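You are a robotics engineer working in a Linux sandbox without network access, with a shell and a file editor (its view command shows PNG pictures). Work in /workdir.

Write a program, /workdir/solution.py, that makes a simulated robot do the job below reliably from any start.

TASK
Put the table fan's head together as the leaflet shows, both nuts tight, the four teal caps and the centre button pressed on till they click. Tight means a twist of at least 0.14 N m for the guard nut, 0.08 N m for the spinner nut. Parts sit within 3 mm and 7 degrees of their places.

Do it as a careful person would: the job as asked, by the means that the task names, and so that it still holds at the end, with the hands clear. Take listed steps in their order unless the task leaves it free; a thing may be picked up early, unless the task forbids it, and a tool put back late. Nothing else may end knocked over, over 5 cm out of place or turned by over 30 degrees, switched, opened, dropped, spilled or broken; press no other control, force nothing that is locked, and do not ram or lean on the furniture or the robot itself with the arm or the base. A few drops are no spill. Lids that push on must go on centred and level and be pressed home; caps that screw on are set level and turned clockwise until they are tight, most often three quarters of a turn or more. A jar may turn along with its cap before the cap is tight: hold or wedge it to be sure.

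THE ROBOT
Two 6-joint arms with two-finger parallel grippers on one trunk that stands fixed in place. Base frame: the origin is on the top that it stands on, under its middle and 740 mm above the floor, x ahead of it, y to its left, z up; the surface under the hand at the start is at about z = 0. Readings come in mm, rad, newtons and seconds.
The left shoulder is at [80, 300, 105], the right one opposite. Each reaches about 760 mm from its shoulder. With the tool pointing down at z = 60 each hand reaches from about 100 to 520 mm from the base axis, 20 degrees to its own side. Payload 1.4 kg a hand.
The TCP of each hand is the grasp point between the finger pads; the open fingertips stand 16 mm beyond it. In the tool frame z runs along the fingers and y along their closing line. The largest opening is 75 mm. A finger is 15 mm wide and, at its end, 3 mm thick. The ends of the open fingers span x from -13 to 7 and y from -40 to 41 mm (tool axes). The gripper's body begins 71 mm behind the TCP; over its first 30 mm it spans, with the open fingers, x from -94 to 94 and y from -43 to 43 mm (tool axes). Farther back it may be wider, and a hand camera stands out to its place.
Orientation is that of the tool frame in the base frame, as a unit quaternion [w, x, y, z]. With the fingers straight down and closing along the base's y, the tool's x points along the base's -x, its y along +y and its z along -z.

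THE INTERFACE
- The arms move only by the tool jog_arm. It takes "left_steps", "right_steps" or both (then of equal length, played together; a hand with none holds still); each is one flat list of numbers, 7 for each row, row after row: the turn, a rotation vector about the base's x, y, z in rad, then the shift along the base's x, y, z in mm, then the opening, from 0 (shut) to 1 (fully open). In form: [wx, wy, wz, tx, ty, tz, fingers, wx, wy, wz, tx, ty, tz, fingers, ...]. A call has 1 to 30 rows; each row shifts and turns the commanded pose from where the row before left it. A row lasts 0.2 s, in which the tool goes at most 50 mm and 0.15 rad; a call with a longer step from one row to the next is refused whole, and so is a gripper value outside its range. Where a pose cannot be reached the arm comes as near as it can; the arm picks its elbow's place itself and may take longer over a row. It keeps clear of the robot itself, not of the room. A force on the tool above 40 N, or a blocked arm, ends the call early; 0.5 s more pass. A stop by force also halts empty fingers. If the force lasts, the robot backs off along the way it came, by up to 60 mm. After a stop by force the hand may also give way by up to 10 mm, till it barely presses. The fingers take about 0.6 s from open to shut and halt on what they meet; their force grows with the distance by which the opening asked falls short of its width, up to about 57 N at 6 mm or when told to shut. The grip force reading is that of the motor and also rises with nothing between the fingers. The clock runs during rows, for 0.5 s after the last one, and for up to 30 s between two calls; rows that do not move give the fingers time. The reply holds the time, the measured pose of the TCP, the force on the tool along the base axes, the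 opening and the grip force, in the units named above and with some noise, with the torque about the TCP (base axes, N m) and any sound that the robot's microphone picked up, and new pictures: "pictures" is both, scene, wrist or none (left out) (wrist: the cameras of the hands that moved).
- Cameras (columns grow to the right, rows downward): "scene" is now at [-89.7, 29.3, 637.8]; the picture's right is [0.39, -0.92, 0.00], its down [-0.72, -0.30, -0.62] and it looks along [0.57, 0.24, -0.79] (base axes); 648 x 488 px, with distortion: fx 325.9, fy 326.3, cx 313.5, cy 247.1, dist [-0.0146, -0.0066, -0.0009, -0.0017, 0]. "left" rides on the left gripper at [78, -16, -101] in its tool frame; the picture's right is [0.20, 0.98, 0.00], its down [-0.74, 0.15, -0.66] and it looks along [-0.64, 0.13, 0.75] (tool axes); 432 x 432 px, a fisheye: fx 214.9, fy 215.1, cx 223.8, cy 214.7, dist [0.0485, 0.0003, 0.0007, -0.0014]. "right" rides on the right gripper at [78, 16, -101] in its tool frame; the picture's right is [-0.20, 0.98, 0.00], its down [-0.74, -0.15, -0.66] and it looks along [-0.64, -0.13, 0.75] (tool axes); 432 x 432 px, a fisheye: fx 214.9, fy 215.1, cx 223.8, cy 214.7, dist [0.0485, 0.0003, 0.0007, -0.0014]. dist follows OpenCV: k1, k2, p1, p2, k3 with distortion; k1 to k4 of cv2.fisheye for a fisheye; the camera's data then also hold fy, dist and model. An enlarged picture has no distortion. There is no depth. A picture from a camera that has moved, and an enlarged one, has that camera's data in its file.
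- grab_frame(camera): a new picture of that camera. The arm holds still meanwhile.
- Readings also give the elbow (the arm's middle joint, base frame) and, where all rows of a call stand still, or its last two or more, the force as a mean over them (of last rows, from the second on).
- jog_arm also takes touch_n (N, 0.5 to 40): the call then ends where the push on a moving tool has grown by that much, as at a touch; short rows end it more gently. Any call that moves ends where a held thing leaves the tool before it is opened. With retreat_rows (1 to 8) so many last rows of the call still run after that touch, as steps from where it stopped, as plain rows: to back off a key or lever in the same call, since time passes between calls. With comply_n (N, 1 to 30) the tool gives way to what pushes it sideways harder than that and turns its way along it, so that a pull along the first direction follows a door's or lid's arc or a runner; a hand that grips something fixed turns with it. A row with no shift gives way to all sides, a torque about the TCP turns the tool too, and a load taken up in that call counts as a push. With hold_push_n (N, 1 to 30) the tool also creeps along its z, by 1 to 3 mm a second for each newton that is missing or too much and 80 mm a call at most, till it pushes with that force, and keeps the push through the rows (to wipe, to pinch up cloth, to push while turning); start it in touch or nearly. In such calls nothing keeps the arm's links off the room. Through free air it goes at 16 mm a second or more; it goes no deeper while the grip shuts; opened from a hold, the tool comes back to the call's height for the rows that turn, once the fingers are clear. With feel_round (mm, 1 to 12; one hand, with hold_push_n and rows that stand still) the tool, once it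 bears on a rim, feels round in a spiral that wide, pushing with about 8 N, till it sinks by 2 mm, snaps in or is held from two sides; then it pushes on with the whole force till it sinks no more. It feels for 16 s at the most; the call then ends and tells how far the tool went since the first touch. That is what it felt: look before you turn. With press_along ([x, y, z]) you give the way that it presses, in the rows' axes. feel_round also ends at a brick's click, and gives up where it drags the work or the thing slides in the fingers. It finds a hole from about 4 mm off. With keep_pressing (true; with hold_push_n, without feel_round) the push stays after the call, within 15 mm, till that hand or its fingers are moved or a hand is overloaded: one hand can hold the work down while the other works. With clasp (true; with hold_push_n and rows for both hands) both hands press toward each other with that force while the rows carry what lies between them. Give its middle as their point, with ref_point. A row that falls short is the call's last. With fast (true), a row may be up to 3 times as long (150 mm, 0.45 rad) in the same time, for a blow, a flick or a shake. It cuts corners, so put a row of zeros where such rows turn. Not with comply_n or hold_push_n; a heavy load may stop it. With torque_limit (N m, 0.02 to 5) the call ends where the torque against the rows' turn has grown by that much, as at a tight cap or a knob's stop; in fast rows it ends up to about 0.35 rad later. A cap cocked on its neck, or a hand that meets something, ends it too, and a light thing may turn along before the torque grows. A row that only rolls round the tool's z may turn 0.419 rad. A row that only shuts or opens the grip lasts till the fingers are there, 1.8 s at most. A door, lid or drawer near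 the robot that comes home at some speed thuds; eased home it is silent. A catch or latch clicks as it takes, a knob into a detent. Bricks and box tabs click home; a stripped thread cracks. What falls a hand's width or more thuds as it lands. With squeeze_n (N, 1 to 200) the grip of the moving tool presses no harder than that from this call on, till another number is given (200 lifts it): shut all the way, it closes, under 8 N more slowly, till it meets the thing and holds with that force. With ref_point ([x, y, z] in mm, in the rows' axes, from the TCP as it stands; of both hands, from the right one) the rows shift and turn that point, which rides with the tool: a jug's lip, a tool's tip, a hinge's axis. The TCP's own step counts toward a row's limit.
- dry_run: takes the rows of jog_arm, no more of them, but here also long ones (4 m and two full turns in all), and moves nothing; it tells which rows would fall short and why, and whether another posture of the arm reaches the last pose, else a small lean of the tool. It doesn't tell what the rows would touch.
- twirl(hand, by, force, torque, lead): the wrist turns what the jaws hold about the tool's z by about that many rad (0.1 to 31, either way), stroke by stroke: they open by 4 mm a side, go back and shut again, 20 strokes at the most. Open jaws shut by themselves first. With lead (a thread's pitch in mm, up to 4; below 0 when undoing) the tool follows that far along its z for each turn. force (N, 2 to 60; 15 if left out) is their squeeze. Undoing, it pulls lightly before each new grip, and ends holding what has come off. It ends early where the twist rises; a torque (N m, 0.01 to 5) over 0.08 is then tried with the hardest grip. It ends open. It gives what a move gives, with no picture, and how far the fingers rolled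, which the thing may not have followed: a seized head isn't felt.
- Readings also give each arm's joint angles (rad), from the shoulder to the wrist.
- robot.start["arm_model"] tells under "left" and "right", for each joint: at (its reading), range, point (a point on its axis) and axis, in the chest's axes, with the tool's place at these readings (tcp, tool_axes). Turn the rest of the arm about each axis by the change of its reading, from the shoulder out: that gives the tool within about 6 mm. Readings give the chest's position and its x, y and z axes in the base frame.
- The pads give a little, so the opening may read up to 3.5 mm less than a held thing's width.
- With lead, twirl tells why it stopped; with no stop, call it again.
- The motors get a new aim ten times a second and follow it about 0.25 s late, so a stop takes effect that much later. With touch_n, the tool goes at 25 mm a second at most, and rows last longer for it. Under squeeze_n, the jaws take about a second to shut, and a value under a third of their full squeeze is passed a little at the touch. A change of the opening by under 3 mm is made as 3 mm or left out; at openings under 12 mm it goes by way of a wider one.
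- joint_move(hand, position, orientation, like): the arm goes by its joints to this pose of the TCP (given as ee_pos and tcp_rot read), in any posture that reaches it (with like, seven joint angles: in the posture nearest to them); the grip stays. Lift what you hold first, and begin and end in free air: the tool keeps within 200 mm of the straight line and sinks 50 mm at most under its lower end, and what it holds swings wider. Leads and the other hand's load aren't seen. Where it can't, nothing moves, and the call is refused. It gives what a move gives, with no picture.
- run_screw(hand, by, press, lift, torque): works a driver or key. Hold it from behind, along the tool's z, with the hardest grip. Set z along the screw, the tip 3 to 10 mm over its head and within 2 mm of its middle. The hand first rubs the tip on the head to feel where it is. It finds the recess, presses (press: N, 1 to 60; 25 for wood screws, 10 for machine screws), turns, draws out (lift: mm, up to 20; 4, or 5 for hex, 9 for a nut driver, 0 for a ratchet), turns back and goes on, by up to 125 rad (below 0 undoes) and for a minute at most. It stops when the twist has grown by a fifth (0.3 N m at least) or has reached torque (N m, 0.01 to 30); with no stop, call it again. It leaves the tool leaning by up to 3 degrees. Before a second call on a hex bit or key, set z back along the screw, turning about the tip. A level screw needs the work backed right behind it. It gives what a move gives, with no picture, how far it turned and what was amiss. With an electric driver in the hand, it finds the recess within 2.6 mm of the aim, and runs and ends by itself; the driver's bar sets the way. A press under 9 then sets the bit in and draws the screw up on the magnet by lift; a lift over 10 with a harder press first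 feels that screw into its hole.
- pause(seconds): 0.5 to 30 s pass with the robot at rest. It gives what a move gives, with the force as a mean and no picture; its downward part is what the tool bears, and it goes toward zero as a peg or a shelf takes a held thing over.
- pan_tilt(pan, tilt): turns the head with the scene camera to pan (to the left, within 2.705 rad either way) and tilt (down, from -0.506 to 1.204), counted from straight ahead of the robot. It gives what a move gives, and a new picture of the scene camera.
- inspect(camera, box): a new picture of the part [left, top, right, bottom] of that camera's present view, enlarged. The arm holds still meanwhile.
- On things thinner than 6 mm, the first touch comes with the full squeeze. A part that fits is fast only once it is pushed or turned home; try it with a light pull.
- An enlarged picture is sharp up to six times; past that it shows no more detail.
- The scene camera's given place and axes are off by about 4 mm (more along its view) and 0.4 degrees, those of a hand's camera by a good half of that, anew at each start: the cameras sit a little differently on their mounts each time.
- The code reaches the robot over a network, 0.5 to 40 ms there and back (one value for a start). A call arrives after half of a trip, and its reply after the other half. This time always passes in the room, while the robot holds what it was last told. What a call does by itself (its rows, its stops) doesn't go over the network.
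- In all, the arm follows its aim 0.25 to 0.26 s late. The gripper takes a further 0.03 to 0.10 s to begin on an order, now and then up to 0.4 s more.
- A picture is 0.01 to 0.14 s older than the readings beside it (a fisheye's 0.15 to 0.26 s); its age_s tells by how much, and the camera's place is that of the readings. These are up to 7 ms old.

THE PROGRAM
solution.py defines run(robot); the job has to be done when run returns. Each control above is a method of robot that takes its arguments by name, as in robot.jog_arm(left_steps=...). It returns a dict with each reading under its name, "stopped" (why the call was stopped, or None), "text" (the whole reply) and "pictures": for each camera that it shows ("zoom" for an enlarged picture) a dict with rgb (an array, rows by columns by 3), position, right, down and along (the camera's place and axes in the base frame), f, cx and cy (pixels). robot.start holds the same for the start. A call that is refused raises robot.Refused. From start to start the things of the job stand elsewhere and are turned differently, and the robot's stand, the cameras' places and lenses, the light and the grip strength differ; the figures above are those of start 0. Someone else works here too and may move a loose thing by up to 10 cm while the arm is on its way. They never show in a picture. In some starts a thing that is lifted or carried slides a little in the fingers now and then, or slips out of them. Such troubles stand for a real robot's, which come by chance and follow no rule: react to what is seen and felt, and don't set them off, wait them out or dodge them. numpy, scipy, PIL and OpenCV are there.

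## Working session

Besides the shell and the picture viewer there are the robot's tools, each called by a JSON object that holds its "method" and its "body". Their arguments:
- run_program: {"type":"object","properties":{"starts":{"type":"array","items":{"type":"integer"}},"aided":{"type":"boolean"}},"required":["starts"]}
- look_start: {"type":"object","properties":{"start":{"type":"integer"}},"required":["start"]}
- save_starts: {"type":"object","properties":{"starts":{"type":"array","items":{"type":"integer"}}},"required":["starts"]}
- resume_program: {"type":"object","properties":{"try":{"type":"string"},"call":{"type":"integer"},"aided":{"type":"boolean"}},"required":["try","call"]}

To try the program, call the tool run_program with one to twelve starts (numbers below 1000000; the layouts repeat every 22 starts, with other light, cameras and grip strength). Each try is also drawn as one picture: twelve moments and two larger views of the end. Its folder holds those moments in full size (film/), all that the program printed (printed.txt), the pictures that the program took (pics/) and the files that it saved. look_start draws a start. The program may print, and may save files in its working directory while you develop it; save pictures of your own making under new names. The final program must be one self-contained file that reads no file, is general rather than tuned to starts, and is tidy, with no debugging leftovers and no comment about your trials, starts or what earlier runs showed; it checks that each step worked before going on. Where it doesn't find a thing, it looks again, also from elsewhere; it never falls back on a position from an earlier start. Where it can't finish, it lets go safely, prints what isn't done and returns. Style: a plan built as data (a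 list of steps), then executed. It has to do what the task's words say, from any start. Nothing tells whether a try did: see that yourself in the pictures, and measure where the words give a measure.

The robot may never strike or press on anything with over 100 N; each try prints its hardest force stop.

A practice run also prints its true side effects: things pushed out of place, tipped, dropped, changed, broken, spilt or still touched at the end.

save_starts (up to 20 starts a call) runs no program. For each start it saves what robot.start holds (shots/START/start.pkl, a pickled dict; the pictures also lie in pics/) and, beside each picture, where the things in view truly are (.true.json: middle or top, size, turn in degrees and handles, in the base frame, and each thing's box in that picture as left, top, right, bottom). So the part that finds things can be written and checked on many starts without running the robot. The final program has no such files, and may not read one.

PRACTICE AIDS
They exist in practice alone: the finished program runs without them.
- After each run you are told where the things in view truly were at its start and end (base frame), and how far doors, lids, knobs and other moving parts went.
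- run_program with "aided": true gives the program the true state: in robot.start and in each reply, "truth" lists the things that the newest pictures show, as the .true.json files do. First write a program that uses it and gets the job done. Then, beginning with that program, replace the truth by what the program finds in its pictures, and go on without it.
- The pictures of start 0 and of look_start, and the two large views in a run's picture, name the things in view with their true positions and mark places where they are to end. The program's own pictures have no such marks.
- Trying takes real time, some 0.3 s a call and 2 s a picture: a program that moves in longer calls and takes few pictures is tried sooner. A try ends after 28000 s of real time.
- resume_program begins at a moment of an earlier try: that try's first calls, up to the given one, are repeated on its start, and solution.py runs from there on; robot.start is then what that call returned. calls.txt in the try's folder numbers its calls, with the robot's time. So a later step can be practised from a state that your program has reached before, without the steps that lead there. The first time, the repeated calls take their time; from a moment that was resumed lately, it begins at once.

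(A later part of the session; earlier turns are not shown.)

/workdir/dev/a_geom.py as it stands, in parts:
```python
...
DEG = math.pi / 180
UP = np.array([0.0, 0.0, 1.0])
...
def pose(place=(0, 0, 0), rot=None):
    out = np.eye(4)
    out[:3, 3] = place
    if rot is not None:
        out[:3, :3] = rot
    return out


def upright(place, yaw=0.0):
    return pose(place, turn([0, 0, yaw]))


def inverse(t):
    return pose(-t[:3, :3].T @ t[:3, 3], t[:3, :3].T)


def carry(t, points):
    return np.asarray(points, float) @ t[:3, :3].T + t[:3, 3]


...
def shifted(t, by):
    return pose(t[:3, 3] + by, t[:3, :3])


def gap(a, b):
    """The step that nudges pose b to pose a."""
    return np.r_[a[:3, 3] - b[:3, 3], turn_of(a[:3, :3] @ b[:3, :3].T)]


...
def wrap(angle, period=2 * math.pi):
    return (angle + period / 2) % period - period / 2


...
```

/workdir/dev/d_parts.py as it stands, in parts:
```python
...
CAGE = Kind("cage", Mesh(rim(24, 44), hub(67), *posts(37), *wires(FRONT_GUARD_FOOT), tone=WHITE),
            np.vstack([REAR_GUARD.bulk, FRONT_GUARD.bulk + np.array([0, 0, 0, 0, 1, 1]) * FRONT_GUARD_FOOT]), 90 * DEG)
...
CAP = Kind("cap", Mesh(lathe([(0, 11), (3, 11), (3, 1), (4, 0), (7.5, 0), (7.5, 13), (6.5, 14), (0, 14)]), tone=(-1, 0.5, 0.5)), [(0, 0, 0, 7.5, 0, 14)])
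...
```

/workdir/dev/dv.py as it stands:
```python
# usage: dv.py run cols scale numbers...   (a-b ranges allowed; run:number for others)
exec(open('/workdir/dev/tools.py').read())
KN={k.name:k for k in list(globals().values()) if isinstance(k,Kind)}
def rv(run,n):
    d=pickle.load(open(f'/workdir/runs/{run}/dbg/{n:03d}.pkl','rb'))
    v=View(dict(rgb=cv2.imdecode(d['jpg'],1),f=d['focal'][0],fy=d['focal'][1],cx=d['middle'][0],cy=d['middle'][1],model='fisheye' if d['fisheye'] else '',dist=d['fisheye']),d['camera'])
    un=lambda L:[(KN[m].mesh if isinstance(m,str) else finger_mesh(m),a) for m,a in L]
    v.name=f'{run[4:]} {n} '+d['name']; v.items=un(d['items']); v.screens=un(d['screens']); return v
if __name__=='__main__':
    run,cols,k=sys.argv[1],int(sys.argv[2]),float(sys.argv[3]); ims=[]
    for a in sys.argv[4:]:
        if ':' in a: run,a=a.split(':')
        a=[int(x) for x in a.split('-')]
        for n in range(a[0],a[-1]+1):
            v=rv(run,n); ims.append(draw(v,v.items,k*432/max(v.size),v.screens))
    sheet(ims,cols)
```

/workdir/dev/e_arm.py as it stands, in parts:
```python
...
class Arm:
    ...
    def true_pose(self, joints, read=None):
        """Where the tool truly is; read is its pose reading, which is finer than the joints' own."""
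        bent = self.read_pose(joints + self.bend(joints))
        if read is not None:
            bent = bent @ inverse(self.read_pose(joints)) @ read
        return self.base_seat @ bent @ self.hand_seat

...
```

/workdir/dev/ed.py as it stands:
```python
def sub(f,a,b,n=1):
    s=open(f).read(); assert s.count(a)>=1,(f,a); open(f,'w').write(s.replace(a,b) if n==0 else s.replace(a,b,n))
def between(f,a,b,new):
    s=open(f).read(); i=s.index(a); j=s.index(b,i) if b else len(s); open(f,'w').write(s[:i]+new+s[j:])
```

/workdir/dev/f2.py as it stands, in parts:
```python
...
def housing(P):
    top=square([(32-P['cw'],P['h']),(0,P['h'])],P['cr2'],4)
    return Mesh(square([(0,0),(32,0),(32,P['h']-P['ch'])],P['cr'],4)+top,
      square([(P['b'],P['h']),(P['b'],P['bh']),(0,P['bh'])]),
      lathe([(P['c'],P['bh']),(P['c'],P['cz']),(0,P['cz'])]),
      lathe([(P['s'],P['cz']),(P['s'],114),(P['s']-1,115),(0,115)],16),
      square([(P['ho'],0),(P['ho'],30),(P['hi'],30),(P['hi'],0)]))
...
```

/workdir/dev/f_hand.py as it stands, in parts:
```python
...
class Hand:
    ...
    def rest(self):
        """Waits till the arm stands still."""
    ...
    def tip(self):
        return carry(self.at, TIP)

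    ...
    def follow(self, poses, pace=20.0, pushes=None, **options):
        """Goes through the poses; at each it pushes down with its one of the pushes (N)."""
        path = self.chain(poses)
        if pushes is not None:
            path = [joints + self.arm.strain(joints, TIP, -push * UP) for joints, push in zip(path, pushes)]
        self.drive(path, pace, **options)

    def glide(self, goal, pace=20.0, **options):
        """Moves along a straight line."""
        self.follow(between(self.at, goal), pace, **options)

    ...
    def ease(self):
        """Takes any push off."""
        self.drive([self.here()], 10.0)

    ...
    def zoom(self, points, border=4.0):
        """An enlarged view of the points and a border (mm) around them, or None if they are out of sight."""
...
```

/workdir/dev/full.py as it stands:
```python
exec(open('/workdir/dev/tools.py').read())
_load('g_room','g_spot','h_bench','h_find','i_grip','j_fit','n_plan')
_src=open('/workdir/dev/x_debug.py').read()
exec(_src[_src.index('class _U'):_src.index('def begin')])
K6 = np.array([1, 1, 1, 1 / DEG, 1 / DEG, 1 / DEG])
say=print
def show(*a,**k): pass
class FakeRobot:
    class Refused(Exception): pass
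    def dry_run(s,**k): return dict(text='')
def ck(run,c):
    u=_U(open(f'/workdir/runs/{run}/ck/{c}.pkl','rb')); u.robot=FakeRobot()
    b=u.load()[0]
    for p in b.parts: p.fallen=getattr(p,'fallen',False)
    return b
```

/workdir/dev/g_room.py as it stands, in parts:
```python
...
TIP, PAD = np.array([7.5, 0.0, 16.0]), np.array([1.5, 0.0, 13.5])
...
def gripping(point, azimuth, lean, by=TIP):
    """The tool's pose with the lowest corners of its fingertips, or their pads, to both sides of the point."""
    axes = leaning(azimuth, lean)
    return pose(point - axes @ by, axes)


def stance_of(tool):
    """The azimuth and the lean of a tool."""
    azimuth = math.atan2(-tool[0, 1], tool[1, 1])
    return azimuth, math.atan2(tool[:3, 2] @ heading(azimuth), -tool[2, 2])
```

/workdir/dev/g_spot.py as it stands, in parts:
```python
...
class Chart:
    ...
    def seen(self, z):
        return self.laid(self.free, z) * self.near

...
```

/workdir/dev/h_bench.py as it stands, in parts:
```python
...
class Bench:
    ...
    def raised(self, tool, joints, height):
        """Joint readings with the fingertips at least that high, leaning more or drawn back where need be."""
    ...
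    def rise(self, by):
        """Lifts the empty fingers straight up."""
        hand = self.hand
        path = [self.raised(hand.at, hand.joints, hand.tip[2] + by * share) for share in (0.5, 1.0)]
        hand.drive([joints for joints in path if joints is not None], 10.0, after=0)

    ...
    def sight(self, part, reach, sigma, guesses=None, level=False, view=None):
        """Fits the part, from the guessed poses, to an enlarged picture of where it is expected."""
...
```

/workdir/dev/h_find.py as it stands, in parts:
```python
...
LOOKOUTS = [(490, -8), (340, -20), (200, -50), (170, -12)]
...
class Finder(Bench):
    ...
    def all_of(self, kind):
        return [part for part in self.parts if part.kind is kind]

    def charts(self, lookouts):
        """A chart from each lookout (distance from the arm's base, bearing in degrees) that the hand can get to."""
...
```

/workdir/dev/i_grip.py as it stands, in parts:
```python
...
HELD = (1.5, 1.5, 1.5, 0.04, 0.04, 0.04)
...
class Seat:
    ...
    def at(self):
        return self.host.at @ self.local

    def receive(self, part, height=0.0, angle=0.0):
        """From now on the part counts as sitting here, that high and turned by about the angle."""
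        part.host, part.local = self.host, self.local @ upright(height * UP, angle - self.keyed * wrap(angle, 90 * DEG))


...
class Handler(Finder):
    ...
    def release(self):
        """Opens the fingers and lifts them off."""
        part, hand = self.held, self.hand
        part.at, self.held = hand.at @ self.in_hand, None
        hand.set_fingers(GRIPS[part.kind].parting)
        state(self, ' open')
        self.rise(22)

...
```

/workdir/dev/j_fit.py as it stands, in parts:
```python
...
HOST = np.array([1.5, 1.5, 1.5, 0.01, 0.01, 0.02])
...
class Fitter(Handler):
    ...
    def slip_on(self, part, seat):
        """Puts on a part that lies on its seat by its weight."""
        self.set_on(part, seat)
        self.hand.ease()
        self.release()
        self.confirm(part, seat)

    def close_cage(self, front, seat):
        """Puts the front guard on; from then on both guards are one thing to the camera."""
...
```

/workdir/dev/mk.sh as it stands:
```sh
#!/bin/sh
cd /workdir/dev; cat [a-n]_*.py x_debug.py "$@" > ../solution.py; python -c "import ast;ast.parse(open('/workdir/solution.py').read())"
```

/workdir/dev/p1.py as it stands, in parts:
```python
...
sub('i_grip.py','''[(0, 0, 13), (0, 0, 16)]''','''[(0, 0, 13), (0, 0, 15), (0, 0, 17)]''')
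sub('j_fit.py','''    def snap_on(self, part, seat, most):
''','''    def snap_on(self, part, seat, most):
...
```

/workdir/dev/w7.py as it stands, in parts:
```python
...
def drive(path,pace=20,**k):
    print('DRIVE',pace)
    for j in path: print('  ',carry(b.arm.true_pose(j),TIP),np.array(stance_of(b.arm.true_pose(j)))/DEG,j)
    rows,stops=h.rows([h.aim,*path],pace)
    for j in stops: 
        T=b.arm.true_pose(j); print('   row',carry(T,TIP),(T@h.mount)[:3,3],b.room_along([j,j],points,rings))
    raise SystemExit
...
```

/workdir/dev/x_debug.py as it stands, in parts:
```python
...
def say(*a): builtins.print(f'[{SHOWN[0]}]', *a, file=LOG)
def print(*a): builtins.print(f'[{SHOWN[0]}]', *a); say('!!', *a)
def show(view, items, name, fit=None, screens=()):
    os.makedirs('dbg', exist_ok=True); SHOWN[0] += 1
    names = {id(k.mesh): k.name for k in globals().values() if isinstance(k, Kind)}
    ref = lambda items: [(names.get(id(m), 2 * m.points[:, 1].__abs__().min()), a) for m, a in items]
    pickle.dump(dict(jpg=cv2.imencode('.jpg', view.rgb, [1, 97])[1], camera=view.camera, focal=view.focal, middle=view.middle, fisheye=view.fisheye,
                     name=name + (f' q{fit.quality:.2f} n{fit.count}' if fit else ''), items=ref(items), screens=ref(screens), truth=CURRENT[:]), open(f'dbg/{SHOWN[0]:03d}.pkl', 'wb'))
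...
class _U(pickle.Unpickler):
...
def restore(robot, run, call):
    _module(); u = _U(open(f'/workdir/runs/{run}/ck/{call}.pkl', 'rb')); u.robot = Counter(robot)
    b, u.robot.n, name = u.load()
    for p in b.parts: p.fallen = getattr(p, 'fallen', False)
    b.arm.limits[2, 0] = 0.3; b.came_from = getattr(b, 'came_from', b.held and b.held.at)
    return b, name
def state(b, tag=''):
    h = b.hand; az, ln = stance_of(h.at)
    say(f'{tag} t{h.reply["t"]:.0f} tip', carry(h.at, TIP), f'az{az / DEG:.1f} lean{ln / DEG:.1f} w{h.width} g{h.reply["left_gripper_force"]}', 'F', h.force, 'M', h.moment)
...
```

```bash
cd /workdir; cat > dev/w8.py <<'EOF'
exec(open('/workdir/dev/full.py').read())
import glob,os,collections,re
np.set_printoptions(precision=1,suppress=True,linewidth=200)
L=[]
for d in sorted(glob.glob('/workdir/runs/04[6-9]_*')+glob.glob('/workdir/runs/05*')):
    run=os.path.basename(d); seen=set()
    for f in sorted(glob.glob(d+'/ck/*.pkl'),key=lambda f:int(os.path.basename(f)[:-4])):
        try:
            u=_U(open(f,'rb')); u.robot=FakeRobot(); b,c,name=u.load()
        except Exception as e: continue
        if name in seen or not re.match('press (cap [234]|the c)',name): continue
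        seen.add(name)
        h=b.hand; lag=carry(b.arm.true_pose(h.aim),TIP)-h.tip
        cage=b.all_of(CAGE)[0]; r=h.tip-cage.place
        az,lean=stance_of(h.at)
        L.append((name,wrap(az-math.atan2(r[1],r[0]))/DEG,lean/DEG,lag[2],h.tip[2],np.hypot(*r[:2]),h.width,run,c,h.force))
for name in sorted({l[0] for l in L}):
    print(name)
    for l in sorted([l for l in L if l[0]==name],key=lambda l:l[1]):
        if name=='press cap 2 on' or l[3]>7: print('   rel %.0f lean %.0f lag %.1f z %.0f r %.1f w %.1f'%l[1:7],*l[7:], '<<<<' if l[3]>14 else '')
    print('  rel',np.percentile([l[1] for l in L if l[0]==name],[0,10,50,90,100]),'lean',np.percentile([l[2] for l in L if l[0]==name],[0,10,50,90,100]))
EOF
python dev/w8.py
```

```text
press cap 2 on
   rel 14 lean 42 lag -7.9 z 155 r 87.0 w 0.0 046_start11 716 [-0.9  0.9 -0.9] 
   rel 15 lean 41 lag -1.3 z 149 r 90.9 w 0.0 046_start7 654 [-1.   0.7  0. ] 
   rel 16 lean 41 lag -2.3 z 150 r 89.8 w 0.0 046_start15 674 [-3.2  1.9 -1.6] 
   rel 17 lean 41 lag -5.8 z 153 r 87.0 w 0.0 046_start13 670 [-2.1  1.6 -0.7] 
   rel 19 lean 42 lag -6.7 z 154 r 90.5 w 0.0 046_start12 730 [-0.8  0.  -0.3] 
   rel 31 lean 46 lag -5.0 z 152 r 88.9 w 0.0 046_start3 684 [-1.1  0.1  1.1] 
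   rel 31 lean 46 lag -3.8 z 155 r 94.2 w 0.0 046_start17 647 [-1.8  0.8 -1. ] 
   rel 32 lean 46 lag -5.4 z 152 r 88.3 w 0.0 046_start0 722 [-3.9  2.9 -1.4] 
   rel 32 lean 45 lag -4.5 z 153 r 89.6 w 0.0 046_start16 686 [-1.   0.6 -0.1] 
   rel 33 lean 46 lag -6.1 z 155 r 87.7 w 0.0 046_start8 608 [-2.   0.7 -0.8] 
   rel 33 lean 46 lag -3.8 z 152 r 90.4 w 0.0 046_start10 659 [-3.3  0.8 -2.6] 
   rel 47 lean 47 lag 2.2 z 140 r 88.3 w 21.2 051_start69 654 [-0.8  0.2 -1.2] 
   rel 48 lean 46 lag 4.5 z 136 r 88.9 w 21.5 051_start68 759 [-3.4  1.8 -1.2] 
   rel 51 lean 45 lag -3.0 z 148 r 94.1 w 21.1 051_start71 744 [-1.5  1.5 -0.9] 
   rel 52 lean 52 lag 6.9 z 137 r 91.4 w 21.1 055_start96 643 [ 2.3 -1.7  0.6] 
   rel 52 lean 47 lag -1.0 z 144 r 91.9 w 21.4 048_start48 668 [-1.4  1.8 -1.9] 
   rel 53 lean 45 lag -0.3 z 142 r 94.6 w 20.8 051_start85 758 [-3.7  2.6 -2.4] 
   rel 53 lean 52 lag 6.7 z 137 r 90.4 w 21.3 048_start36 681 [-1.4  1.4 -1.6] 
   rel 53 lean 54 lag 5.5 z 137 r 95.0 w 20.9 055_start94 688 [ 2.4 -2.3  0.7] 
   rel 53 lean 48 lag -5.3 z 150 r 90.7 w 20.8 055_start92 664 [ 2.  -1.5  1.3] 
   rel 53 lean 52 lag 9.0 z 136 r 87.9 w 21.4 048_start16 664 [-0.7  1.2 -1.1] 
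   rel 54 lean 48 lag -2.0 z 146 r 92.9 w 20.7 048_start56 684 [-1.   0.7 -1.6] 
   rel 54 lean 52 lag 6.4 z 137 r 85.0 w 20.6 048_start28 713 [ 2.3 -2.2  0.1] 
   rel 54 lean 49 lag -3.5 z 149 r 92.0 w 20.8 048_start45 667 [-2.1  0.  -1.6] 
   rel 55 lean 51 lag 5.5 z 138 r 94.8 w 20.6 055_start106 617 [-0.7  1.3 -0.6] 
   rel 55 lean 49 lag 0.3 z 144 r 92.6 w 20.6 055_start21 666 [-1.9  1.3  0.5] 
   rel 55 lean 49 lag -6.2 z 150 r 92.8 w 20.7 051_start66 796 [-3.2  2.2 -1. ] 
   rel 55 lean 51 lag -3.7 z 148 r 93.9 w 20.8 051_start83 747 [ 2.4 -1.7  0.6] 
   rel 55 lean 47 lag 8.9 z 131 r 94.8 w 20.9 047_start31 619 [ 2.8 -1.9  0.9] 
   rel 55 lean 47 lag 19.5 z 119 r 93.2 w 20.6 055_start100 626 [ 0.4  2.6 -2.9] <<<<
   rel 56 lean 49 lag -8.2 z 149 r 94.8 w 20.8 047_start39 620 [-0.6  1.5 -0.4] 
   rel 56 lean 46 lag 5.4 z 136 r 88.0 w 20.9 047_start13 697 [-1.3  1.9 -0.5] 
   rel 56 lean 45 lag 10.5 z 130 r 93.0 w 20.5 055_start95 627 [ 2.3 -2.2  0.7] 
   rel 56 lean 52 lag 0.8 z 142 r 95.5 w 21.1 048_start47 638 [-1.   1.4 -0.7] 
   rel 56 lean 47 lag 10.2 z 131 r 92.8 w 20.7 055_start102 636 [ 0.8  0.7 -0.8] 
   rel 56 lean 45 lag 18.7 z 122 r 92.9 w 20.8 055_start98 648 [ 3.8 -2.1 -0.3] <<<<
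   rel 57 lean 50 lag 18.6 z 122 r 91.5 w 20.9 051_start74 733 [ 5.2 -2.2 -0.9] <<<<
   rel 57 lean 50 lag 2.6 z 139 r 91.9 w 20.9 048_start2 739 [-1.5  1.  -0.8] 
   rel 58 lean 45 lag 2.8 z 139 r 87.4 w 20.9 048_start23 607 [-2.5  2.4 -1. ] 
   rel 59 lean 53 lag 0.2 z 144 r 93.0 w 20.8 048_start55 651 [ 0.9 -1.2  0.2] 
   rel 59 lean 44 lag 18.9 z 121 r 90.7 w 20.8 048_start53 678 [ 1.7  1.5 -4.1] <<<<
   rel 60 lean 54 lag 1.2 z 141 r 93.3 w 20.7 055_start89 643 [ 2.2 -2.5  1.5] 
   rel 61 lean 47 lag 0.8 z 139 r 88.0 w 20.7 051_start77 781 [-1.6  2.4 -1.5] 
   rel 61 lean 50 lag -4.9 z 145 r 94.7 w 21.0 047_start26 634 [ 0.7 -0.2  0.6] 
   rel 61 lean 47 lag 2.2 z 136 r 94.6 w 20.7 048_start63 630 [ 3.3 -2.6  1.1] 
   rel 61 lean 55 lag 5.7 z 136 r 93.7 w 20.7 047_start29 731 [ 1.5 -1.3 -0.6] 
   rel 62 lean 52 lag 2.5 z 138 r 93.4 w 21.1 047_start40 621 [-1.   0.7 -1. ] 
   rel 63 lean 52 lag -2.8 z 143 r 93.1 w 20.8 055_start88 640 [-1.8  1.7 -2.2] 
   rel 64 lean 54 lag 2.3 z 138 r 94.3 w 20.8 047_start27 607 [ 1.1 -1.2  0.5] 
  rel [14.1 28.8 54.7 60.9 64.2] lean [41.2 43.9 47.4 52.6 55.4]
press cap 3 on
   rel -72 lean 34 lag 7.1 z 133 r 91.7 w 20.9 047_start39 663 [ 3.1 -0.3  1. ] 
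  rel [-100.3  -77.4  -71.9  -68.3  -66.5] lean [29.2 30.2 33.6 37.4 41.5]
press cap 4 on
   rel 100 lean 29 lag 17.4 z 119 r 92.8 w 21.0 046_start15 781 [ 3.2 -1.4 -5.1] <<<<
  rel [ 44.9  48.2  59.9 150.4 157.9] lean [27.  29.5 32.6 34.6 37.7]
press the centre button on
   rel 177 lean 29 lag 7.3 z 129 r 103.0 w 20.8 046_start11 861 [-0.3  1.2 -0.2] 
  rel [-179.8 -179.5 -177.1  179.3  179.9] lean [29.  30.2 33.  35.4 47.4]
```

```bash
cd /workdir/dev; cat > y1.py <<'EOF'

def run(robot):
    b, step = restore(robot, '055_start100', 626); h = b.hand
    try:
        h.rest(); state(b, 'stuck')
        cap = [c for c in b.all_of(CAP) if c.host][0]
        b.sight(cap, 10, HELD)
        b.sight(b.all_of(CAGE)[0], 3, HOST)
        v = h.zoom(carry(cap.at, CAP.mesh.points), 25); show(v, [], 'wide')
        h.ease(); h.rest(); state(b, 'eased')
        v = h.zoom(carry(cap.at, CAP.mesh.points), 8); show(v, [cap.screen], 'eased')
        back = shifted(h.at, -h.at[:3, 2] * 15)
        h.glide(back, 3.0); h.rest(); state(b, 'back'); say(gap(back, h.at)[:3])
        v = h.zoom(carry(cap.at, CAP.mesh.points), 12); show(v, [cap.screen], 'back')
        b.rise(22); h.rest(); state(b, 'risen')
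    except Exception: print(traceback.format_exc()[-700:])
EOF
sh mk.sh y1.py
```

```text
(no output)
```

{"method": "resume_program", "body": {"try": "055_start100", "call": 626}}

```text
start 100: the program ran to its end; ended at 969 s after 12 calls; force stops 0; side effects: fan clip0 is still touched; fan front guard is still touched; picture: runs/058_start100/film.png
truly, at the start (base frame, mm): rear guard middle [775.0, 83.0, 35.0], turned 180.0 degrees; shaft spacer middle [535.0, 260.0, 24.0], turned -180.0 degrees; fan propeller middle [645.0, 258.0, 21.0], turned 86.0 degrees; front guard middle [162.0, 99.0, 32.0], turned -176.0 degrees; guard nut middle [503.0, 183.0, 17.0], turned 16.0 degrees; spinner nut middle [321.0, 97.0, 20.0], turned 57.0 degrees; guard cap middle [371.0, 211.0, 18.0], turned 66.0 degrees; guard cap middle [345.0, 150.0, 18.0], turned -128.0 degrees; guard cap middle [405.0, 101.0, 18.0], turned -74.0 degrees; guard cap middle [380.0, 138.0, 18.0], turned 158.0 degrees; centre button middle [263.0, 300.0, 18.0], turned -84.0 degrees; fan head leaflet middle [487.0, -181.0, 133.0], turned 173.0 degrees; fan job board middle [510.0, 145.0, 21.0], turned 180.0 degrees; fan housing middle [510.0, 100.0, 69.0], turned -180.0 degrees
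truly, at the end (base frame, mm): rear guard middle [508.0, 100.0, 98.0], turned -179.0 degrees; shaft spacer middle [508.0, 100.0, 94.0], turned 162.0 degrees; fan propeller middle [513.0, 101.0, 109.0], turned 67.0 degrees; front guard middle [507.0, 101.0, 129.0], turned -89.0 degrees; guard nut middle [508.0, 100.0, 83.0], turned -5.0 degrees; spinner nut middle [507.0, 100.0, 128.0], turned 117.0 degrees; guard cap middle [573.0, 37.0, 120.0], turned 87.0 degrees; guard cap middle [345.0, 150.0, 18.0], turned -128.0 degrees; guard cap middle [358.0, 61.0, 18.0], turned -82.0 degrees; guard cap middle [380.0, 138.0, 18.0], turned 158.0 degrees; centre button middle [263.0, 300.0, 18.0], turned -84.0 degrees; fan housing middle [509.0, 100.0, 69.0], turned 179.0 degrees; fan head leaflet middle [487.0, -181.0, 133.0], turned 173.0 degrees; fan job board middle [510.0, 145.0, 21.0], turned 180.0 degrees
```

```bash
cd /workdir; cat runs/058_start100/log.txt | grep -v 'stops so far' | cut -c1-200; python dev/dv.py 058_start100 3 1.0 1-5
```

```text
[0] stuck t961 tip [565.93 37.39 119.71] az9.5 lean47.4 w20.6 g0.1 F [1.89 -0.12 -1.95] M [0.00 0.07 0.02]
[3] eased t964 tip [566.26 36.84 118.06] az9.4 lean47.1 w20.6 g0.1 F [1.18 -0.04 -0.32] M [0.08 0.07 0.07]
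[4] back t967 tip [565.31 36.44 119.26] az9.7 lean47.3 w20.6 g0.1 F [3.37 -0.41 -0.60] M [0.09 0.00 0.03]
[4] [-9.77 -1.70 9.04]
[5] risen t969 tip [565.09 37.68 120.66] az9.6 lean45.1 w20.6 g0.0 F [1.37 0.76 -2.84] M [0.00 -0.01 -0.01]
```

View /workdir/pics/m.png

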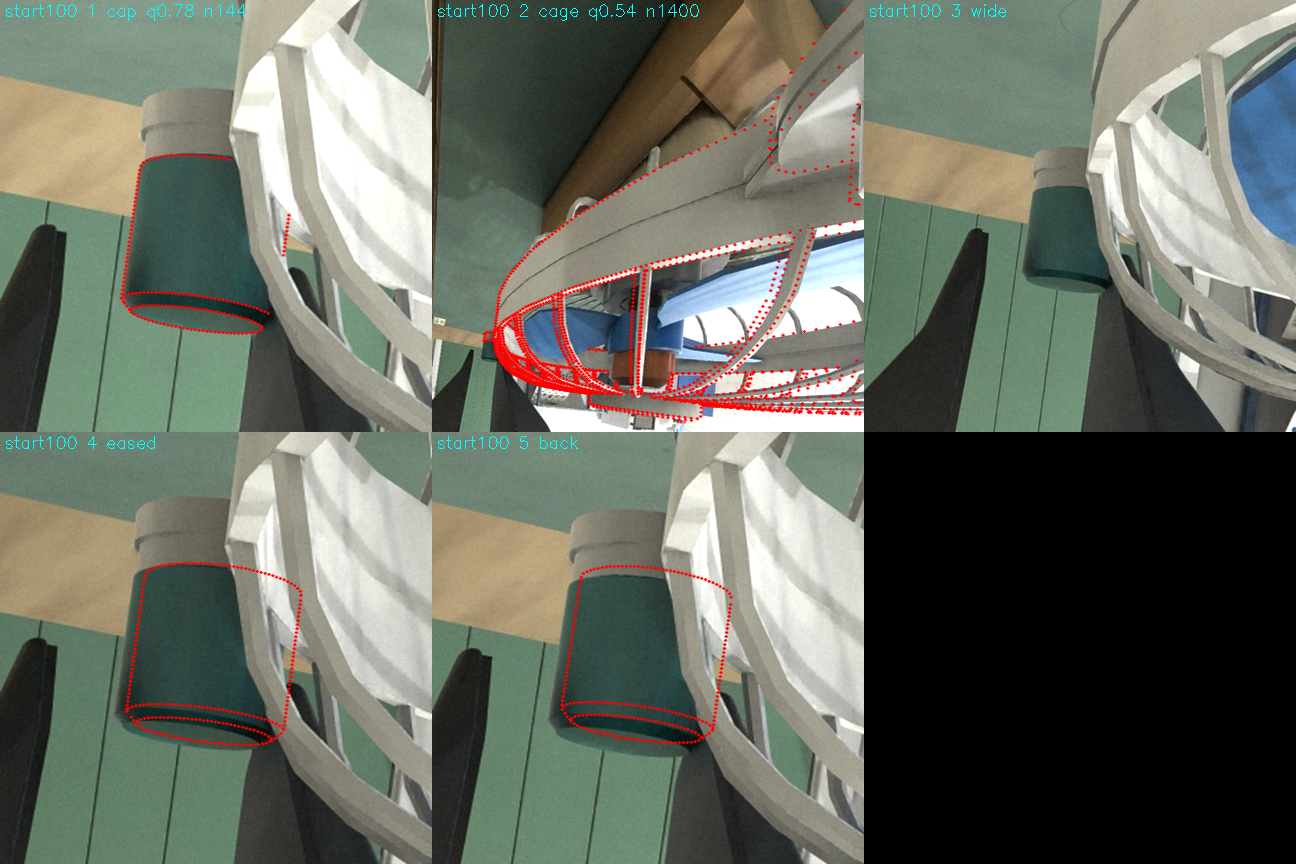

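```bash
cd /workdir/dev; cat > y1.py <<'EOF'

def run(robot):
    b, step = restore(robot, '055_start100', 626); h = b.hand
    try:
        h.rest(); state(b, 'stuck')
        cap = [c for c in b.all_of(CAP) if c.host][0]
        first, axis = h.at, pose(cap.place)
        for ang in (-5, -10, -15, -20, -25):
            h.follow([shifted(axis @ upright((0, 0, 0), ang * DEG) @ inverse(axis) @ first, 12 * UP)], 10.0, after=1)
            state(b, f'turn {ang}')
        v = h.zoom(carry(cap.at, CAP.mesh.points), 12); show(v, [cap.screen], 'back')
        b.rise(22); h.rest(); state(b, 'risen')
    except Exception: print(traceback.format_exc()[-700:])
EOF
sh mk.sh y1.py
```

```text
(no output)
```

{"method": "resume_program", "body": {"try": "055_start100", "call": 626}}

```text
start 100: the program ran to its end; ended at 968 s after 9 calls; force stops 0; side effects: fan clip0 is still touched; fan front guard is still touched; picture: runs/059_start100/film.png
truly, at the start (base frame, mm): rear guard middle [775.0, 83.0, 35.0], turned 180.0 degrees; shaft spacer middle [535.0, 260.0, 24.0], turned -180.0 degrees; fan propeller middle [645.0, 258.0, 21.0], turned 86.0 degrees; front guard middle [162.0, 99.0, 32.0], turned -176.0 degrees; guard nut middle [503.0, 183.0, 17.0], turned 16.0 degrees; spinner nut middle [321.0, 97.0, 20.0], turned 57.0 degrees; guard cap middle [371.0, 211.0, 18.0], turned 66.0 degrees; guard cap middle [345.0, 150.0, 18.0], turned -128.0 degrees; guard cap middle [405.0, 101.0, 18.0], turned -74.0 degrees; guard cap middle [380.0, 138.0, 18.0], turned 158.0 degrees; centre button middle [263.0, 300.0, 18.0], turned -84.0 degrees; fan head leaflet middle [487.0, -181.0, 133.0], turned 173.0 degrees; fan job board middle [510.0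, 145.0, 21.0], turned 180.0 degrees; fan housing middle [510.0, 100.0, 69.0], turned -180.0 degrees
truly, at the end (base frame, mm): rear guard middle [511.0, 103.0, 98.0], turned -179.0 degrees; shaft spacer middle [511.0, 103.0, 94.0], turned 162.0 degrees; fan propeller middle [515.0, 104.0, 109.0], turned 67.0 degrees; front guard middle [511.0, 105.0, 130.0], turned -89.0 degrees; guard nut middle [510.0, 102.0, 83.0], turned -5.0 degrees; spinner nut middle [511.0, 104.0, 128.0], turned 117.0 degrees; guard cap middle [576.0, 39.0, 121.0], turned 90.0 degrees; guard cap middle [345.0, 150.0, 18.0], turned -128.0 degrees; guard cap middle [358.0, 61.0, 18.0], turned -82.0 degrees; guard cap middle [380.0, 138.0, 18.0], turned 158.0 degrees; fan housing middle [510.0, 101.0, 70.0], turned 179.0 degrees; fan head leaflet middle [487.0, -181.0, 133.0], turned 173.0 degrees; fan job board middle [510.0, 145.0, 21.0], turned 180.0 degrees
```

```bash
cd /workdir; cat runs/059_start100/log.txt | grep -v "\['stops so far" | cut -c1-200
```

```text
[0] stuck t961 tip [565.93 37.39 119.71] az9.5 lean47.4 w20.6 g0.1 F [1.87 -0.11 -1.96] M [0.00 0.06 0.02]
[0] turn -5 t962 tip [567.58 38.93 118.23] az5.5 lean46.5 w20.6 g0.0 F [2.10 -2.30 0.10] M [0.10 -0.06 0.29]
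[0] turn -10 t963 tip [566.80 40.19 119.52] az2.1 lean46.7 w20.6 g0.0 F [3.30 -3.80 0.70] M [0.26 -0.25 0.71]
[0] turn -15 t964 tip [566.07 40.21 119.54] az-1.3 lean47.0 w20.6 g0.0 F [0.10 -2.60 -0.30] M [0.49 -0.37 1.17]
[0] turn -20 t965 tip [565.70 41.25 120.70] az-4.5 lean47.3 w20.6 g0.1 F [1.60 -6.50 -0.40] M [0.68 -0.46 1.67]
[0] turn -25 t966 tip [565.46 41.79 120.21] az-7.5 lean47.4 w20.3 g0.2 F [-5.10 -6.00 1.20] M [0.94 -0.74 2.18]
[1] risen t968 tip [566.43 42.68 121.09] az-3.7 lean45.9 w20.6 g0.1 F [-0.41 -2.96 -3.27] M [0.49 -0.30 1.11]
```

```bash
cd /workdir/dev; cat > y1.py <<'EOF'

def run(robot):
    b, step = restore(robot, '055_start100', 626); h = b.hand
    try:
        h.rest(); state(b, 'stuck')
        cap = [c for c in b.all_of(CAP) if c.host][0]
        first, axis = h.at, pose(cap.place)
        for ang in (4, 8, 12, 16):
            h.follow([shifted(axis @ upright((0, 0, 0), ang * DEG) @ inverse(axis) @ first, 12 * UP)], 10.0, after=1)
            state(b, f'turn {ang}')
        v = h.zoom(carry(cap.at, CAP.mesh.points), 12); show(v, [cap.screen], 'back')
        b.rise(22); h.rest(); state(b, 'risen')
    except Exception: print(traceback.format_exc()[-700:])
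EOF
sh mk.sh y1.py
```

```text
(no output)
```

{"method": "resume_program", "body": {"try": "055_start100", "call": 626}}

```text
start 100: the program ran to its end; ended at 963 s after 3 calls; force stops 0; side effects: none; picture: runs/060_start100/film.png
truly, at the start (base frame, mm): rear guard middle [775.0, 83.0, 35.0], turned 180.0 degrees; shaft spacer middle [535.0, 260.0, 24.0], turned -180.0 degrees; fan propeller middle [645.0, 258.0, 21.0], turned 86.0 degrees; front guard middle [162.0, 99.0, 32.0], turned -176.0 degrees; guard nut middle [503.0, 183.0, 17.0], turned 16.0 degrees; spinner nut middle [321.0, 97.0, 20.0], turned 57.0 degrees; guard cap middle [371.0, 211.0, 18.0], turned 66.0 degrees; guard cap middle [345.0, 150.0, 18.0], turned -128.0 degrees; guard cap middle [405.0, 101.0, 18.0], turned -74.0 degrees; guard cap middle [380.0, 138.0, 18.0], turned 158.0 degrees; centre button middle [263.0, 300.0, 18.0], turned -84.0 degrees; fan head leaflet middle [487.0, -181.0, 133.0], turned 173.0 degrees; fan job board middle [510.0, 145.0, 21.0], turned 180.0 degrees; fan housing middle [510.0, 100.0, 69.0], turned -180.0 degrees
truly, at the end (base frame, mm): rear guard middle [510.0, 99.0, 97.0], turned -179.0 degrees; shaft spacer middle [510.0, 99.0, 93.0], turned 162.0 degrees; fan propeller middle [515.0, 101.0, 108.0], turned 67.0 degrees; front guard middle [510.0, 100.0, 128.0], turned -89.0 degrees; guard nut middle [510.0, 99.0, 82.0], turned -5.0 degrees; spinner nut middle [510.0, 99.0, 127.0], turned 117.0 degrees; guard cap middle [575.0, 36.0, 117.0], turned 87.0 degrees; guard cap middle [345.0, 150.0, 18.0], turned -128.0 degrees; guard cap middle [358.0, 61.0, 18.0], turned -82.0 degrees; guard cap middle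 [380.0, 138.0, 18.0], turned 158.0 degrees; fan housing middle [510.0, 99.0, 69.0], turned 179.0 degrees; fan head leaflet middle [487.0, -181.0, 133.0], turned 173.0 degrees; fan job board middle [510.0, 145.0, 21.0], turned 180.0 degrees
[0] Traceback (most recent call last):
  File "solution.py", line 2226, in run
    h.follow([shifted(axis @ upright((0, 0, 0), ang * DEG) @ inverse(axis) @ first, 12 * UP)], 10.0, after=1)
    ~~~~~~~~^^^^^^^^^^^^^^^^^^^^^^^^^^^^^^^^^^^^^^^^^^^^^^^^^^^^^^^^^^^^^^^^^^^^^^^^^^^^^^^^^^^^^^^^^^^^^^^^^
  File "solution.py", line 777, in follow
    path = self.chain(poses)
  File "solution.py", line 771, in chain
    raise Trouble("a pose is out of reach")
<run_path>.Trouble: a pose is out of reach
```

```bash
cd /workdir; cat runs/060_start100/log.txt | grep -v "\['stops so far" | cut -c1-200; cat dev/e_arm.py | sed -n '/def strain/,/^$/p'
```

```text
[0] stuck t961 tip [565.93 37.39 119.71] az9.5 lean47.4 w20.6 g0.1 F [1.87 -0.11 -1.96] M [0.00 0.06 0.02]
[0] turn 4 t962 tip [564.84 36.41 123.63] az12.9 lean45.8 w20.6 g0.0 F [1.90 -1.90 0.60] M [-0.02 0.00 -0.02]
[0] turn 8 t963 tip [564.09 35.05 125.66] az16.5 lean46.0 w20.6 g0.0 F [-0.70 1.40 -0.40] M [-0.01 -0.01 0.00]
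[0] !! Traceback (most recent call last):
  File "solution.py", line 2226, in run
    h.follow([shifted(axis @ upright((0, 0, 0), ang * DEG) @ inverse(axis) @ first, 12 * UP)], 10.0, after=1)
    ~~~~~~~~^^^^^^^^^^^^^^^^^^^^^^^^^^^^^^^^^^^^^^^^^^^^^^^^^^^^^^^^^^^^^^^^^^^^^^^^^^^^^^^^^^^^^^^^^^^^^^^^^
  File "solution.py", line 777, in follow
    path = self.chain(poses)
  File "solution.py", line 771, in chain
    raise Trouble("a pose is out of reach")
<run_path>.Trouble: a pose is out of reach

    def strain(self, joints, point, force):
        """How far the joints' aims must lie beyond them for the tool to push with the force (N) at its point."""
        links, axes, pivots = self.links(joints)
        return np.cross(axes, (carry(links[5] @ self.tool, point) - pivots) / 1000) @ force / self.STIFFNESS
```

```bash
cd /workdir/dev; cp -r old051 /tmp/x 2>/dev/null; mkdir -p old055; cp [a-n]_*.py old055/; cat > /tmp/e.py <<'EOF'
exec(open('ed.py').read())
sub('j_fit.py','''        self.release()
        seat.receive(part)

    def snap_cap_on''','''        low = self.hand.at
        self.release()
        seat.receive(part)
        self.work_loose(low)

    def work_loose(self, low):
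        """Where a fingertip stays down, wedged between a cap and a wire, turns the hand to and fro under a light pull."""
        hand, tip = self.hand, carry(low, TIP)
        outward = math.atan2(*(tip - self.housing.place)[1::-1])
        along_rim = math.copysign(DEG, math.sin(2 * (stance_of(low)[0] - outward)))
        for angle, pull in ((4, 22), (8, 22), (-2, 26), (10, 26), (-4, 30), (12, 30)):
            if hand.tip[2] < tip[2] + 7:
                joints = self.raised(pose(tip) @ upright((0, 0, 0), angle * along_rim) @ pose(-tip) @ low, hand.joints, tip[2] + pull)
                hand.drive([] if joints is None else [joints], 10.0)
                state(self, f' loose {angle} {joints is not None}')

    def snap_cap_on''')
EOF
python /tmp/e.py; cat > y1.py <<'EOF'

def run(robot):
    b, step = restore(robot, '055_start100', 626); h = b.hand
    try:
        b.work_loose(gripping(np.array([569.16,39.32,116.71]),10.1*DEG,45.4*DEG))
        h.rest(); state(b, 'risen')
        next(b.charts(LOOKOUTS[1:]))
    except Exception: print(traceback.format_exc()[-700:])
EOF
sh mk.sh y1.py
```

```text
(no output)
```

{"method": "resume_program", "body": {"try": "055_start100", "call": 626}}

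```text
start 100: the program ran to its end; ended at 967 s after 7 calls; force stops 0; side effects: none; picture: runs/061_start100/film.png
truly, at the start (base frame, mm): rear guard middle [775.0, 83.0, 35.0], turned 180.0 degrees; shaft spacer middle [535.0, 260.0, 24.0], turned -180.0 degrees; fan propeller middle [645.0, 258.0, 21.0], turned 86.0 degrees; front guard middle [162.0, 99.0, 32.0], turned -176.0 degrees; guard nut middle [503.0, 183.0, 17.0], turned 16.0 degrees; spinner nut middle [321.0, 97.0, 20.0], turned 57.0 degrees; guard cap middle [371.0, 211.0, 18.0], turned 66.0 degrees; guard cap middle [345.0, 150.0, 18.0], turned -128.0 degrees; guard cap middle [405.0, 101.0, 18.0], turned -74.0 degrees; guard cap middle [380.0, 138.0, 18.0], turned 158.0 degrees; centre button middle [263.0, 300.0, 18.0], turned -84.0 degrees; fan head leaflet middle [487.0, -181.0, 133.0], turned 173.0 degrees; fan job board middle [510.0, 145.0, 21.0], turned 180.0 degrees; fan housing middle [510.0, 100.0, 69.0], turned -180.0 degrees
truly, at the end (base frame, mm): rear guard middle [510.0, 99.0, 97.0], turned -179.0 degrees; fan propeller middle [515.0, 101.0, 108.0], turned 67.0 degrees; front guard middle [510.0, 100.0, 128.0], turned -89.0 degrees; guard nut middle [510.0, 99.0, 82.0], turned -5.0 degrees; spinner nut middle [510.0, 99.0, 127.0], turned 117.0 degrees; guard cap middle [575.0, 36.0, 117.0], turned 87.0 degrees; guard cap middle [345.0, 150.0, 18.0], turned -128.0 degrees; guard cap middle [358.0, 61.0, 18.0], turned -82.0 degrees; guard cap middle [380.0, 138.0, 18.0], turned 158.0 degrees; centre button middle [263.0, 300.0, 18.0], turned -84.0 degrees; fan head leaflet middle [487.0, -181.0, 133.0], turned 173.0 degrees; fan housing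 middle [510.0, 99.0, 69.0], turned 179.0 degrees; fan job board middle [510.0, 145.0, 21.0], turned 180.0 degrees
```

```bash
cd /workdir; cat runs/061_start100/log.txt | grep -v "\['stops so far" | cut -c1-200; cat dev/c_view.py
```

```text
[0]  loose 4 True t961 tip [566.61 37.77 121.94] az13.3 lean47.8 w20.6 g0.0 F [0.40 0.60 -0.80] M [0.01 0.00 -0.02]
[0]  loose 8 True t962 tip [565.85 37.21 132.51] az17.4 lean48.8 w20.6 g0.0 F [-2.60 1.20 -1.10] M [0.00 -0.01 0.00]
[0] risen t963 tip [565.98 37.31 132.72] az17.4 lean49.0 w20.6 g0.1 F [-0.65 0.59 -0.16] M [-0.01 0.01 0.00]

# ---------------------------------------------------------------- pictures

class View:
    """A picture with its lens and the camera's pose."""

    def __init__(self, picture, camera):
        self.rgb, self.camera = np.asarray(picture["rgb"]), camera
        self.focal = np.array([picture["f"], picture.get("fy", picture["f"])], float)
        self.middle = np.array([picture["cx"], picture["cy"]], float)
        self.fisheye = list(picture["dist"]) if picture.get("model") == "fisheye" else None
        self.size = np.array(self.rgb.shape[1::-1])
        self._slopes, self.edge_maps = None, {}

    @property
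    def eye(self):
        return self.camera[:3, 3]

    def pixels(self, points):
        local = (np.asarray(points, float) - self.eye) @ self.camera[:3, :3]
        flat, depth = local[..., :2], local[..., 2:]
        if self.fisheye is None:
            return self.middle + self.focal * flat / np.maximum(depth, 1e-3)
        off = np.maximum(np.linalg.norm(flat, axis=-1, keepdims=True), 1e-9)
        return self.middle + self.focal * flat / off * self._bent(np.minimum(np.arctan2(off, depth), 1.6))

    def _bent(self, angle):
        return angle * (1 + sum(k * angle ** (2 * i + 2) for i, k in enumerate(self.fisheye)))

    def rays(self, pixels):
        flat = (np.asarray(pixels, float) - self.middle) / self.focal
        off = np.maximum(np.linalg.norm(flat, axis=-1, keepdims=True), 1e-9)
        table = np.linspace(0, 1.6, 400)
        angle = np.arctan(off) if self.fisheye is None else np.interp(off, self._bent(table), table)
        return np.concatenate([flat / off * np.sin(angle), np.cos(angle)], -1) @ self.camera[:3, :3].T

    def on_level(self, pixels, z):
        ray = self.rays(pixels)
        return self.eye + ray * (z - self.eye[2]) / np.minimum(ray[..., 2:], -1e-3)

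    def shows(self, pixels, border=3):
        inside = ((pixels >= border) & (pixels <= self.size - 1 - border)).all(-1)
        if self.fisheye is not None:
            inside &= np.linalg.norm(pixels - self.middle, axis=-1) < 1.08 * self.focal[0]
        return inside

    def scale(self, point):
        """Pixels per mm at the point."""
        ray = point - self.eye
        a = np.cross(ray, self.camera[:3, 1])
        b = np.cross(ray, a)
        u = self.pixels([point, point + a / np.linalg.norm(a), point + b / np.linalg.norm(b)])
        return math.sqrt(abs(np.linalg.det(u[1:] - u[0])))

    @property
    def slopes(self):
        """Slopes of the colours along the columns and the rows, and a gain that lifts those in dark places."""
        if self._slopes is None:
            level = cv2.GaussianBlur(self.rgb.astype(np.float32), (0, 0), 0.9)
            light = cv2.GaussianBlur(level.mean(2), (0, 0), 2.0) + 6
            gain = 25 / (light * np.percentile(light, 60))
            self._slopes = [cv2.Sobel(level, cv2.CV_32F, *order, ksize=3) / 8 for order in ((1, 0), (0, 1))] + [gain]
        return self._slopes


def sample(image, pixels):
    pixels = np.asarray(pixels, np.float32)
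    return cv2.remap(image, pixels[..., 0], pixels[..., 1], cv2.INTER_LINEAR)


class Contour:
    """The visible edges of a posed mesh in a view, as samples with their normals in the picture."""

    def __init__(self, view, mesh, at, screens=(), pitch=5.0):
        eye = carry(inverse(at), view.eye)
        middle = mesh.points.mean(0)
        spacing = pitch / view.scale(carry(at, middle)) / np.linalg.norm(middle - eye)
        ends, share, out = mesh.contour(eye, spacing)
        a, b = mesh.points[ends[:, 0]], mesh.points[ends[:, 1]]
        local = a + (b - a) * share[:, None]
        world = carry(at, local)
        pixels = view.pixels(world)
        keep = view.shows(pixels)
        keep[keep] = ~mesh.hides(eye, local[keep])
        for other, there in screens:
            back = inverse(there)
            keep[keep] = ~other.hides(carry(back, view.eye), carry(back, world[keep]), -1.0)
        along = view.pixels(carry(at, local + (b - a) * 0.01)) - pixels
        along /= np.maximum(np.linalg.norm(along, axis=1, keepdims=True), 1e-12)
        normals = along @ [[0, 1], [-1, 0]]
        outward = np.sign(((view.pixels(carry(at, local + out * 0.01)) - pixels) * normals).sum(1))
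        self.ends, self.share, self.local, self.pixels = ends[keep], share[keep], local[keep], pixels[keep]
        self.normals = (normals * np.where(outward < 0, -1, 1)[:, None])[keep]
        self.outline, self.tone = (out.any(1) & mesh.tone.any())[keep], mesh.tone

    def __len__(self):
        return len(self.pixels)


def edge_strength(across, along):
    """How clear an edge is, 0 to 1, from the squared slopes across and along it."""
    power = np.maximum(across - 2.5 * along, 0)
    return power / (power + 0.06)


def nearest_edges(view, contour, reach):
    """For each sample the offset along its normal to the likeliest edge, and how clear that is."""
    offsets = np.arange(-reach - 0.5, reach + 0.6, 0.5)
    n = contour.normals[:, None]
    spots = contour.pixels[:, None] + n * offsets[:, None]
    gx, gy, gain = (sample(slope, spots) for slope in view.slopes)
    change = gx * n[..., :1] + gy * n[..., 1:]
    across = (change ** 2).sum(-1)
    along = ((gy * n[..., :1] - gx * n[..., 1:]) ** 2).sum(-1)
    peak = (across[:, 1:-1] >= across[:, :-2]) & (across[:, 1:-1] > across[:, 2:])
    fitting = np.where(contour.outline[:, None] & (change @ contour.tone > 0), 0.3, 1.0)
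    clear = (edge_strength(across * gain, along * gain) * fitting)[:, 1:-1] * peak
    best = np.argmax(clear * np.exp(-(offsets[1:-1] / reach) ** 2), 1)
    row = np.arange(len(best))
    before, top, after = (np.sqrt(across[row, best + k]) for k in range(3))
    fine = np.clip(0.5 * (before - after) / np.minimum(before - 2 * top + after, -1e-9), -0.5, 0.5)
    return offsets[best + 1] + 0.5 * fine, clear[row, best]


def best_shift(view, contour, reach):
    """The shift of the contour in the picture, within reach, that lays it on the most edges, and its score."""
    step = max(1, int(round(reach / 14)))
    span, margin = int(reach // step), 14 * step + 8
    key = (step, tuple(contour.tone))
    if key not in view.edge_maps:
        gx, gy, gain = view.slopes
        xx, xy, yy = ((a * b).sum(-1) * gain for a, b in ((gx, gx), (gx, gy), (gy, gy)))
        tx, ty = gx @ contour.tone, gy @ contour.tone
        maps = {}
        for kind in range(12):
            c, s = math.cos(kind * math.pi / 12), math.sin(kind * math.pi / 12)
            across = c * c * xx + 2 * c * s * xy + s * s * yy
            clear = edge_strength(across, xx + yy - across)
            rising = c * tx + s * ty > 0
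            for name, share in (((kind, False), 1.0), ((kind, True), 1 - 0.7 * rising), ((kind + 12, True), 0.3 + 0.7 * rising)):
                wide = cv2.dilate((clear * share).astype(np.float32), np.ones((step | 1, step | 1), np.uint8))
                maps[name] = np.pad(cv2.GaussianBlur(wide, (0, 0), 0.6 * step), margin)
            maps[kind + 12, False] = maps[kind, False]
        view.edge_maps[key] = maps
    kinds = np.rint(np.arctan2(contour.normals[:, 1], contour.normals[:, 0]) * 12 / math.pi).astype(int) % 24
    corners = np.rint(contour.pixels).astype(int) + margin - span * step
    wide = 2 * span * step + 1
    score = np.zeros((2 * span + 1,) * 2, np.float32)
    for kind, outline, (x, y) in zip(kinds, contour.outline, corners):
        score += view.edge_maps[key][kind, bool(outline)][y:y + wide:step, x:x + wide:step]
    y, x = np.unravel_index(np.argmax(score), score.shape)
    return np.array([x - span, y - span]) * step, score[y, x] / (len(contour) + 10)


class Fit:
    """A pose found in pictures: its information matrix and the share of the contour that lies on edges."""

    def __init__(self, at, information, quality, count):
        self.at, self.information, self.quality, self.count = at, information, quality, count


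def refine(views, mesh, at, prior, sigma, screens=(), reaches=(6, 4, 2.5, 2)):
    """Lays the mesh on the edges of the views; sigma says how far the pose may lie from the prior one."""
    stiff = np.diag(1 / np.asarray(sigma, float) ** 2)
    information, quality, count = np.zeros((6, 6)), 0.0, 0
    for reach in reaches:
        found = []
        for view in views:
            contour = Contour(view, mesh, at, screens)
            if len(contour) > 3:
                offset, clear = nearest_edges(view, contour, reach)
                found.append((view, contour, (contour.pixels * contour.normals).sum(1) + offset, clear))
        if not found:
            break
        clear = np.concatenate([f[3] for f in found])

        def misses(t):
            return np.concatenate([(v.pixels(carry(t, c.local)) * c.normals).sum(1) - aim for v, c, aim, _ in found])

        miss = misses(at)
        tiny = np.diag([1e-2] * 3 + [1e-4] * 3)
        slope = np.stack([(misses(nudged(at, d)) - miss) / d.max() for d in tiny], 1)
        for width in (1.0, 0.7, 0.5, 0.4):
            weight = clear / (1 + (miss / (width * reach)) ** 2) ** 2
            information = slope.T @ (slope * weight[:, None]) / 4
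            step = np.linalg.solve(information + stiff, stiff @ gap(prior, at) - slope.T @ (weight * miss) / 4)
            at = nudged(at, step)
            miss = misses(at)
        quality, count = float(np.mean((clear > 0.25) & (np.abs(miss) < 1.2))), len(miss)
    return Fit(at, information, quality, count)


def slide(view, mesh, at, reach, screens, level):
    """The pose moved across the view, by up to reach pixels, onto the most edges, and its score."""
    contour = Contour(view, mesh, at, screens, 7.0)
    if len(contour) < 8:
        return at, 0.0
    shift, score = best_shift(view, contour, reach)
    point = carry(at, contour.local.mean(0))
    pixel = view.pixels(point) + shift
    if level:
        return shifted(at, view.on_level(pixel, point[2]) - point), score
    ray = (point - view.eye) / np.linalg.norm(point - view.eye)
    swing = turn(np.cross(ray, view.rays(pixel)))
    return pose(view.eye - swing @ view.eye, swing) @ at, score


def locate(view, mesh, guesses, reach, sigma, screens=(), level=False, keep=3):
    """Finds the mesh within reach (mm) of one of the guessed poses; with level, it slides at the guess's height."""
    span = int(np.clip(reach * view.scale(carry(guesses[0], mesh.points.mean(0))), 3, 110))
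    starts = []
    for guess in guesses:
        at, score = slide(view, mesh, guess, span, screens, level)
        if span > 24:
            at, score = slide(view, mesh, at, 22, screens, level)
        starts.append((score, at, guess))
    starts.sort(key=lambda start: -start[0])
    fits = [refine([view], mesh, at, guess, sigma, screens, (8, 6, 4, 3, 2)) for _, at, guess in starts[:keep]]
    return max(fits, key=lambda fit: fit.quality)



def by_wires(view, kind, fit, sigma, screens, wires=28, steps=48):
    """The fit of a guard, turned to where its wires show as light lines."""
    pitch = 2 * math.pi / wires
    circle = np.array([heading(angle) for angle in np.arange(wires * steps) * pitch / steps])
    pixels = view.pixels(carry(fit.at, [radius * circle + height * UP for radius, height in kind.wire]))
    white = sample(cv2.GaussianBlur(view.rgb.min(2).astype(np.float32), (0, 0), 0.8), pixels)
    ridge = white - np.maximum(np.roll(white, steps // 4, 1), np.roll(white, -steps // 4, 1))
    score = (np.clip(ridge, -40, 40) * view.shows(pixels)).reshape(-1, steps).mean(0)
    score = sum(np.roll(score, k) * (4 - abs(k)) / 16 for k in range(-3, 4))
    if score.max() - np.median(score) < 4.5:
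        return fit
    starts = [fit.at @ upright((0, 0, 0), (np.argmax(score) / steps - 0.5 + k) * pitch) for k in (0, -1, 1)]
    fits = [refine([view], kind.mesh, at, at, (*sigma[:5], 0.002), screens, (6, 4, 3, 2)) for at in starts]
    return max(fits, key=lambda found: found.quality + 0.02 * (found is fits[0]))
```

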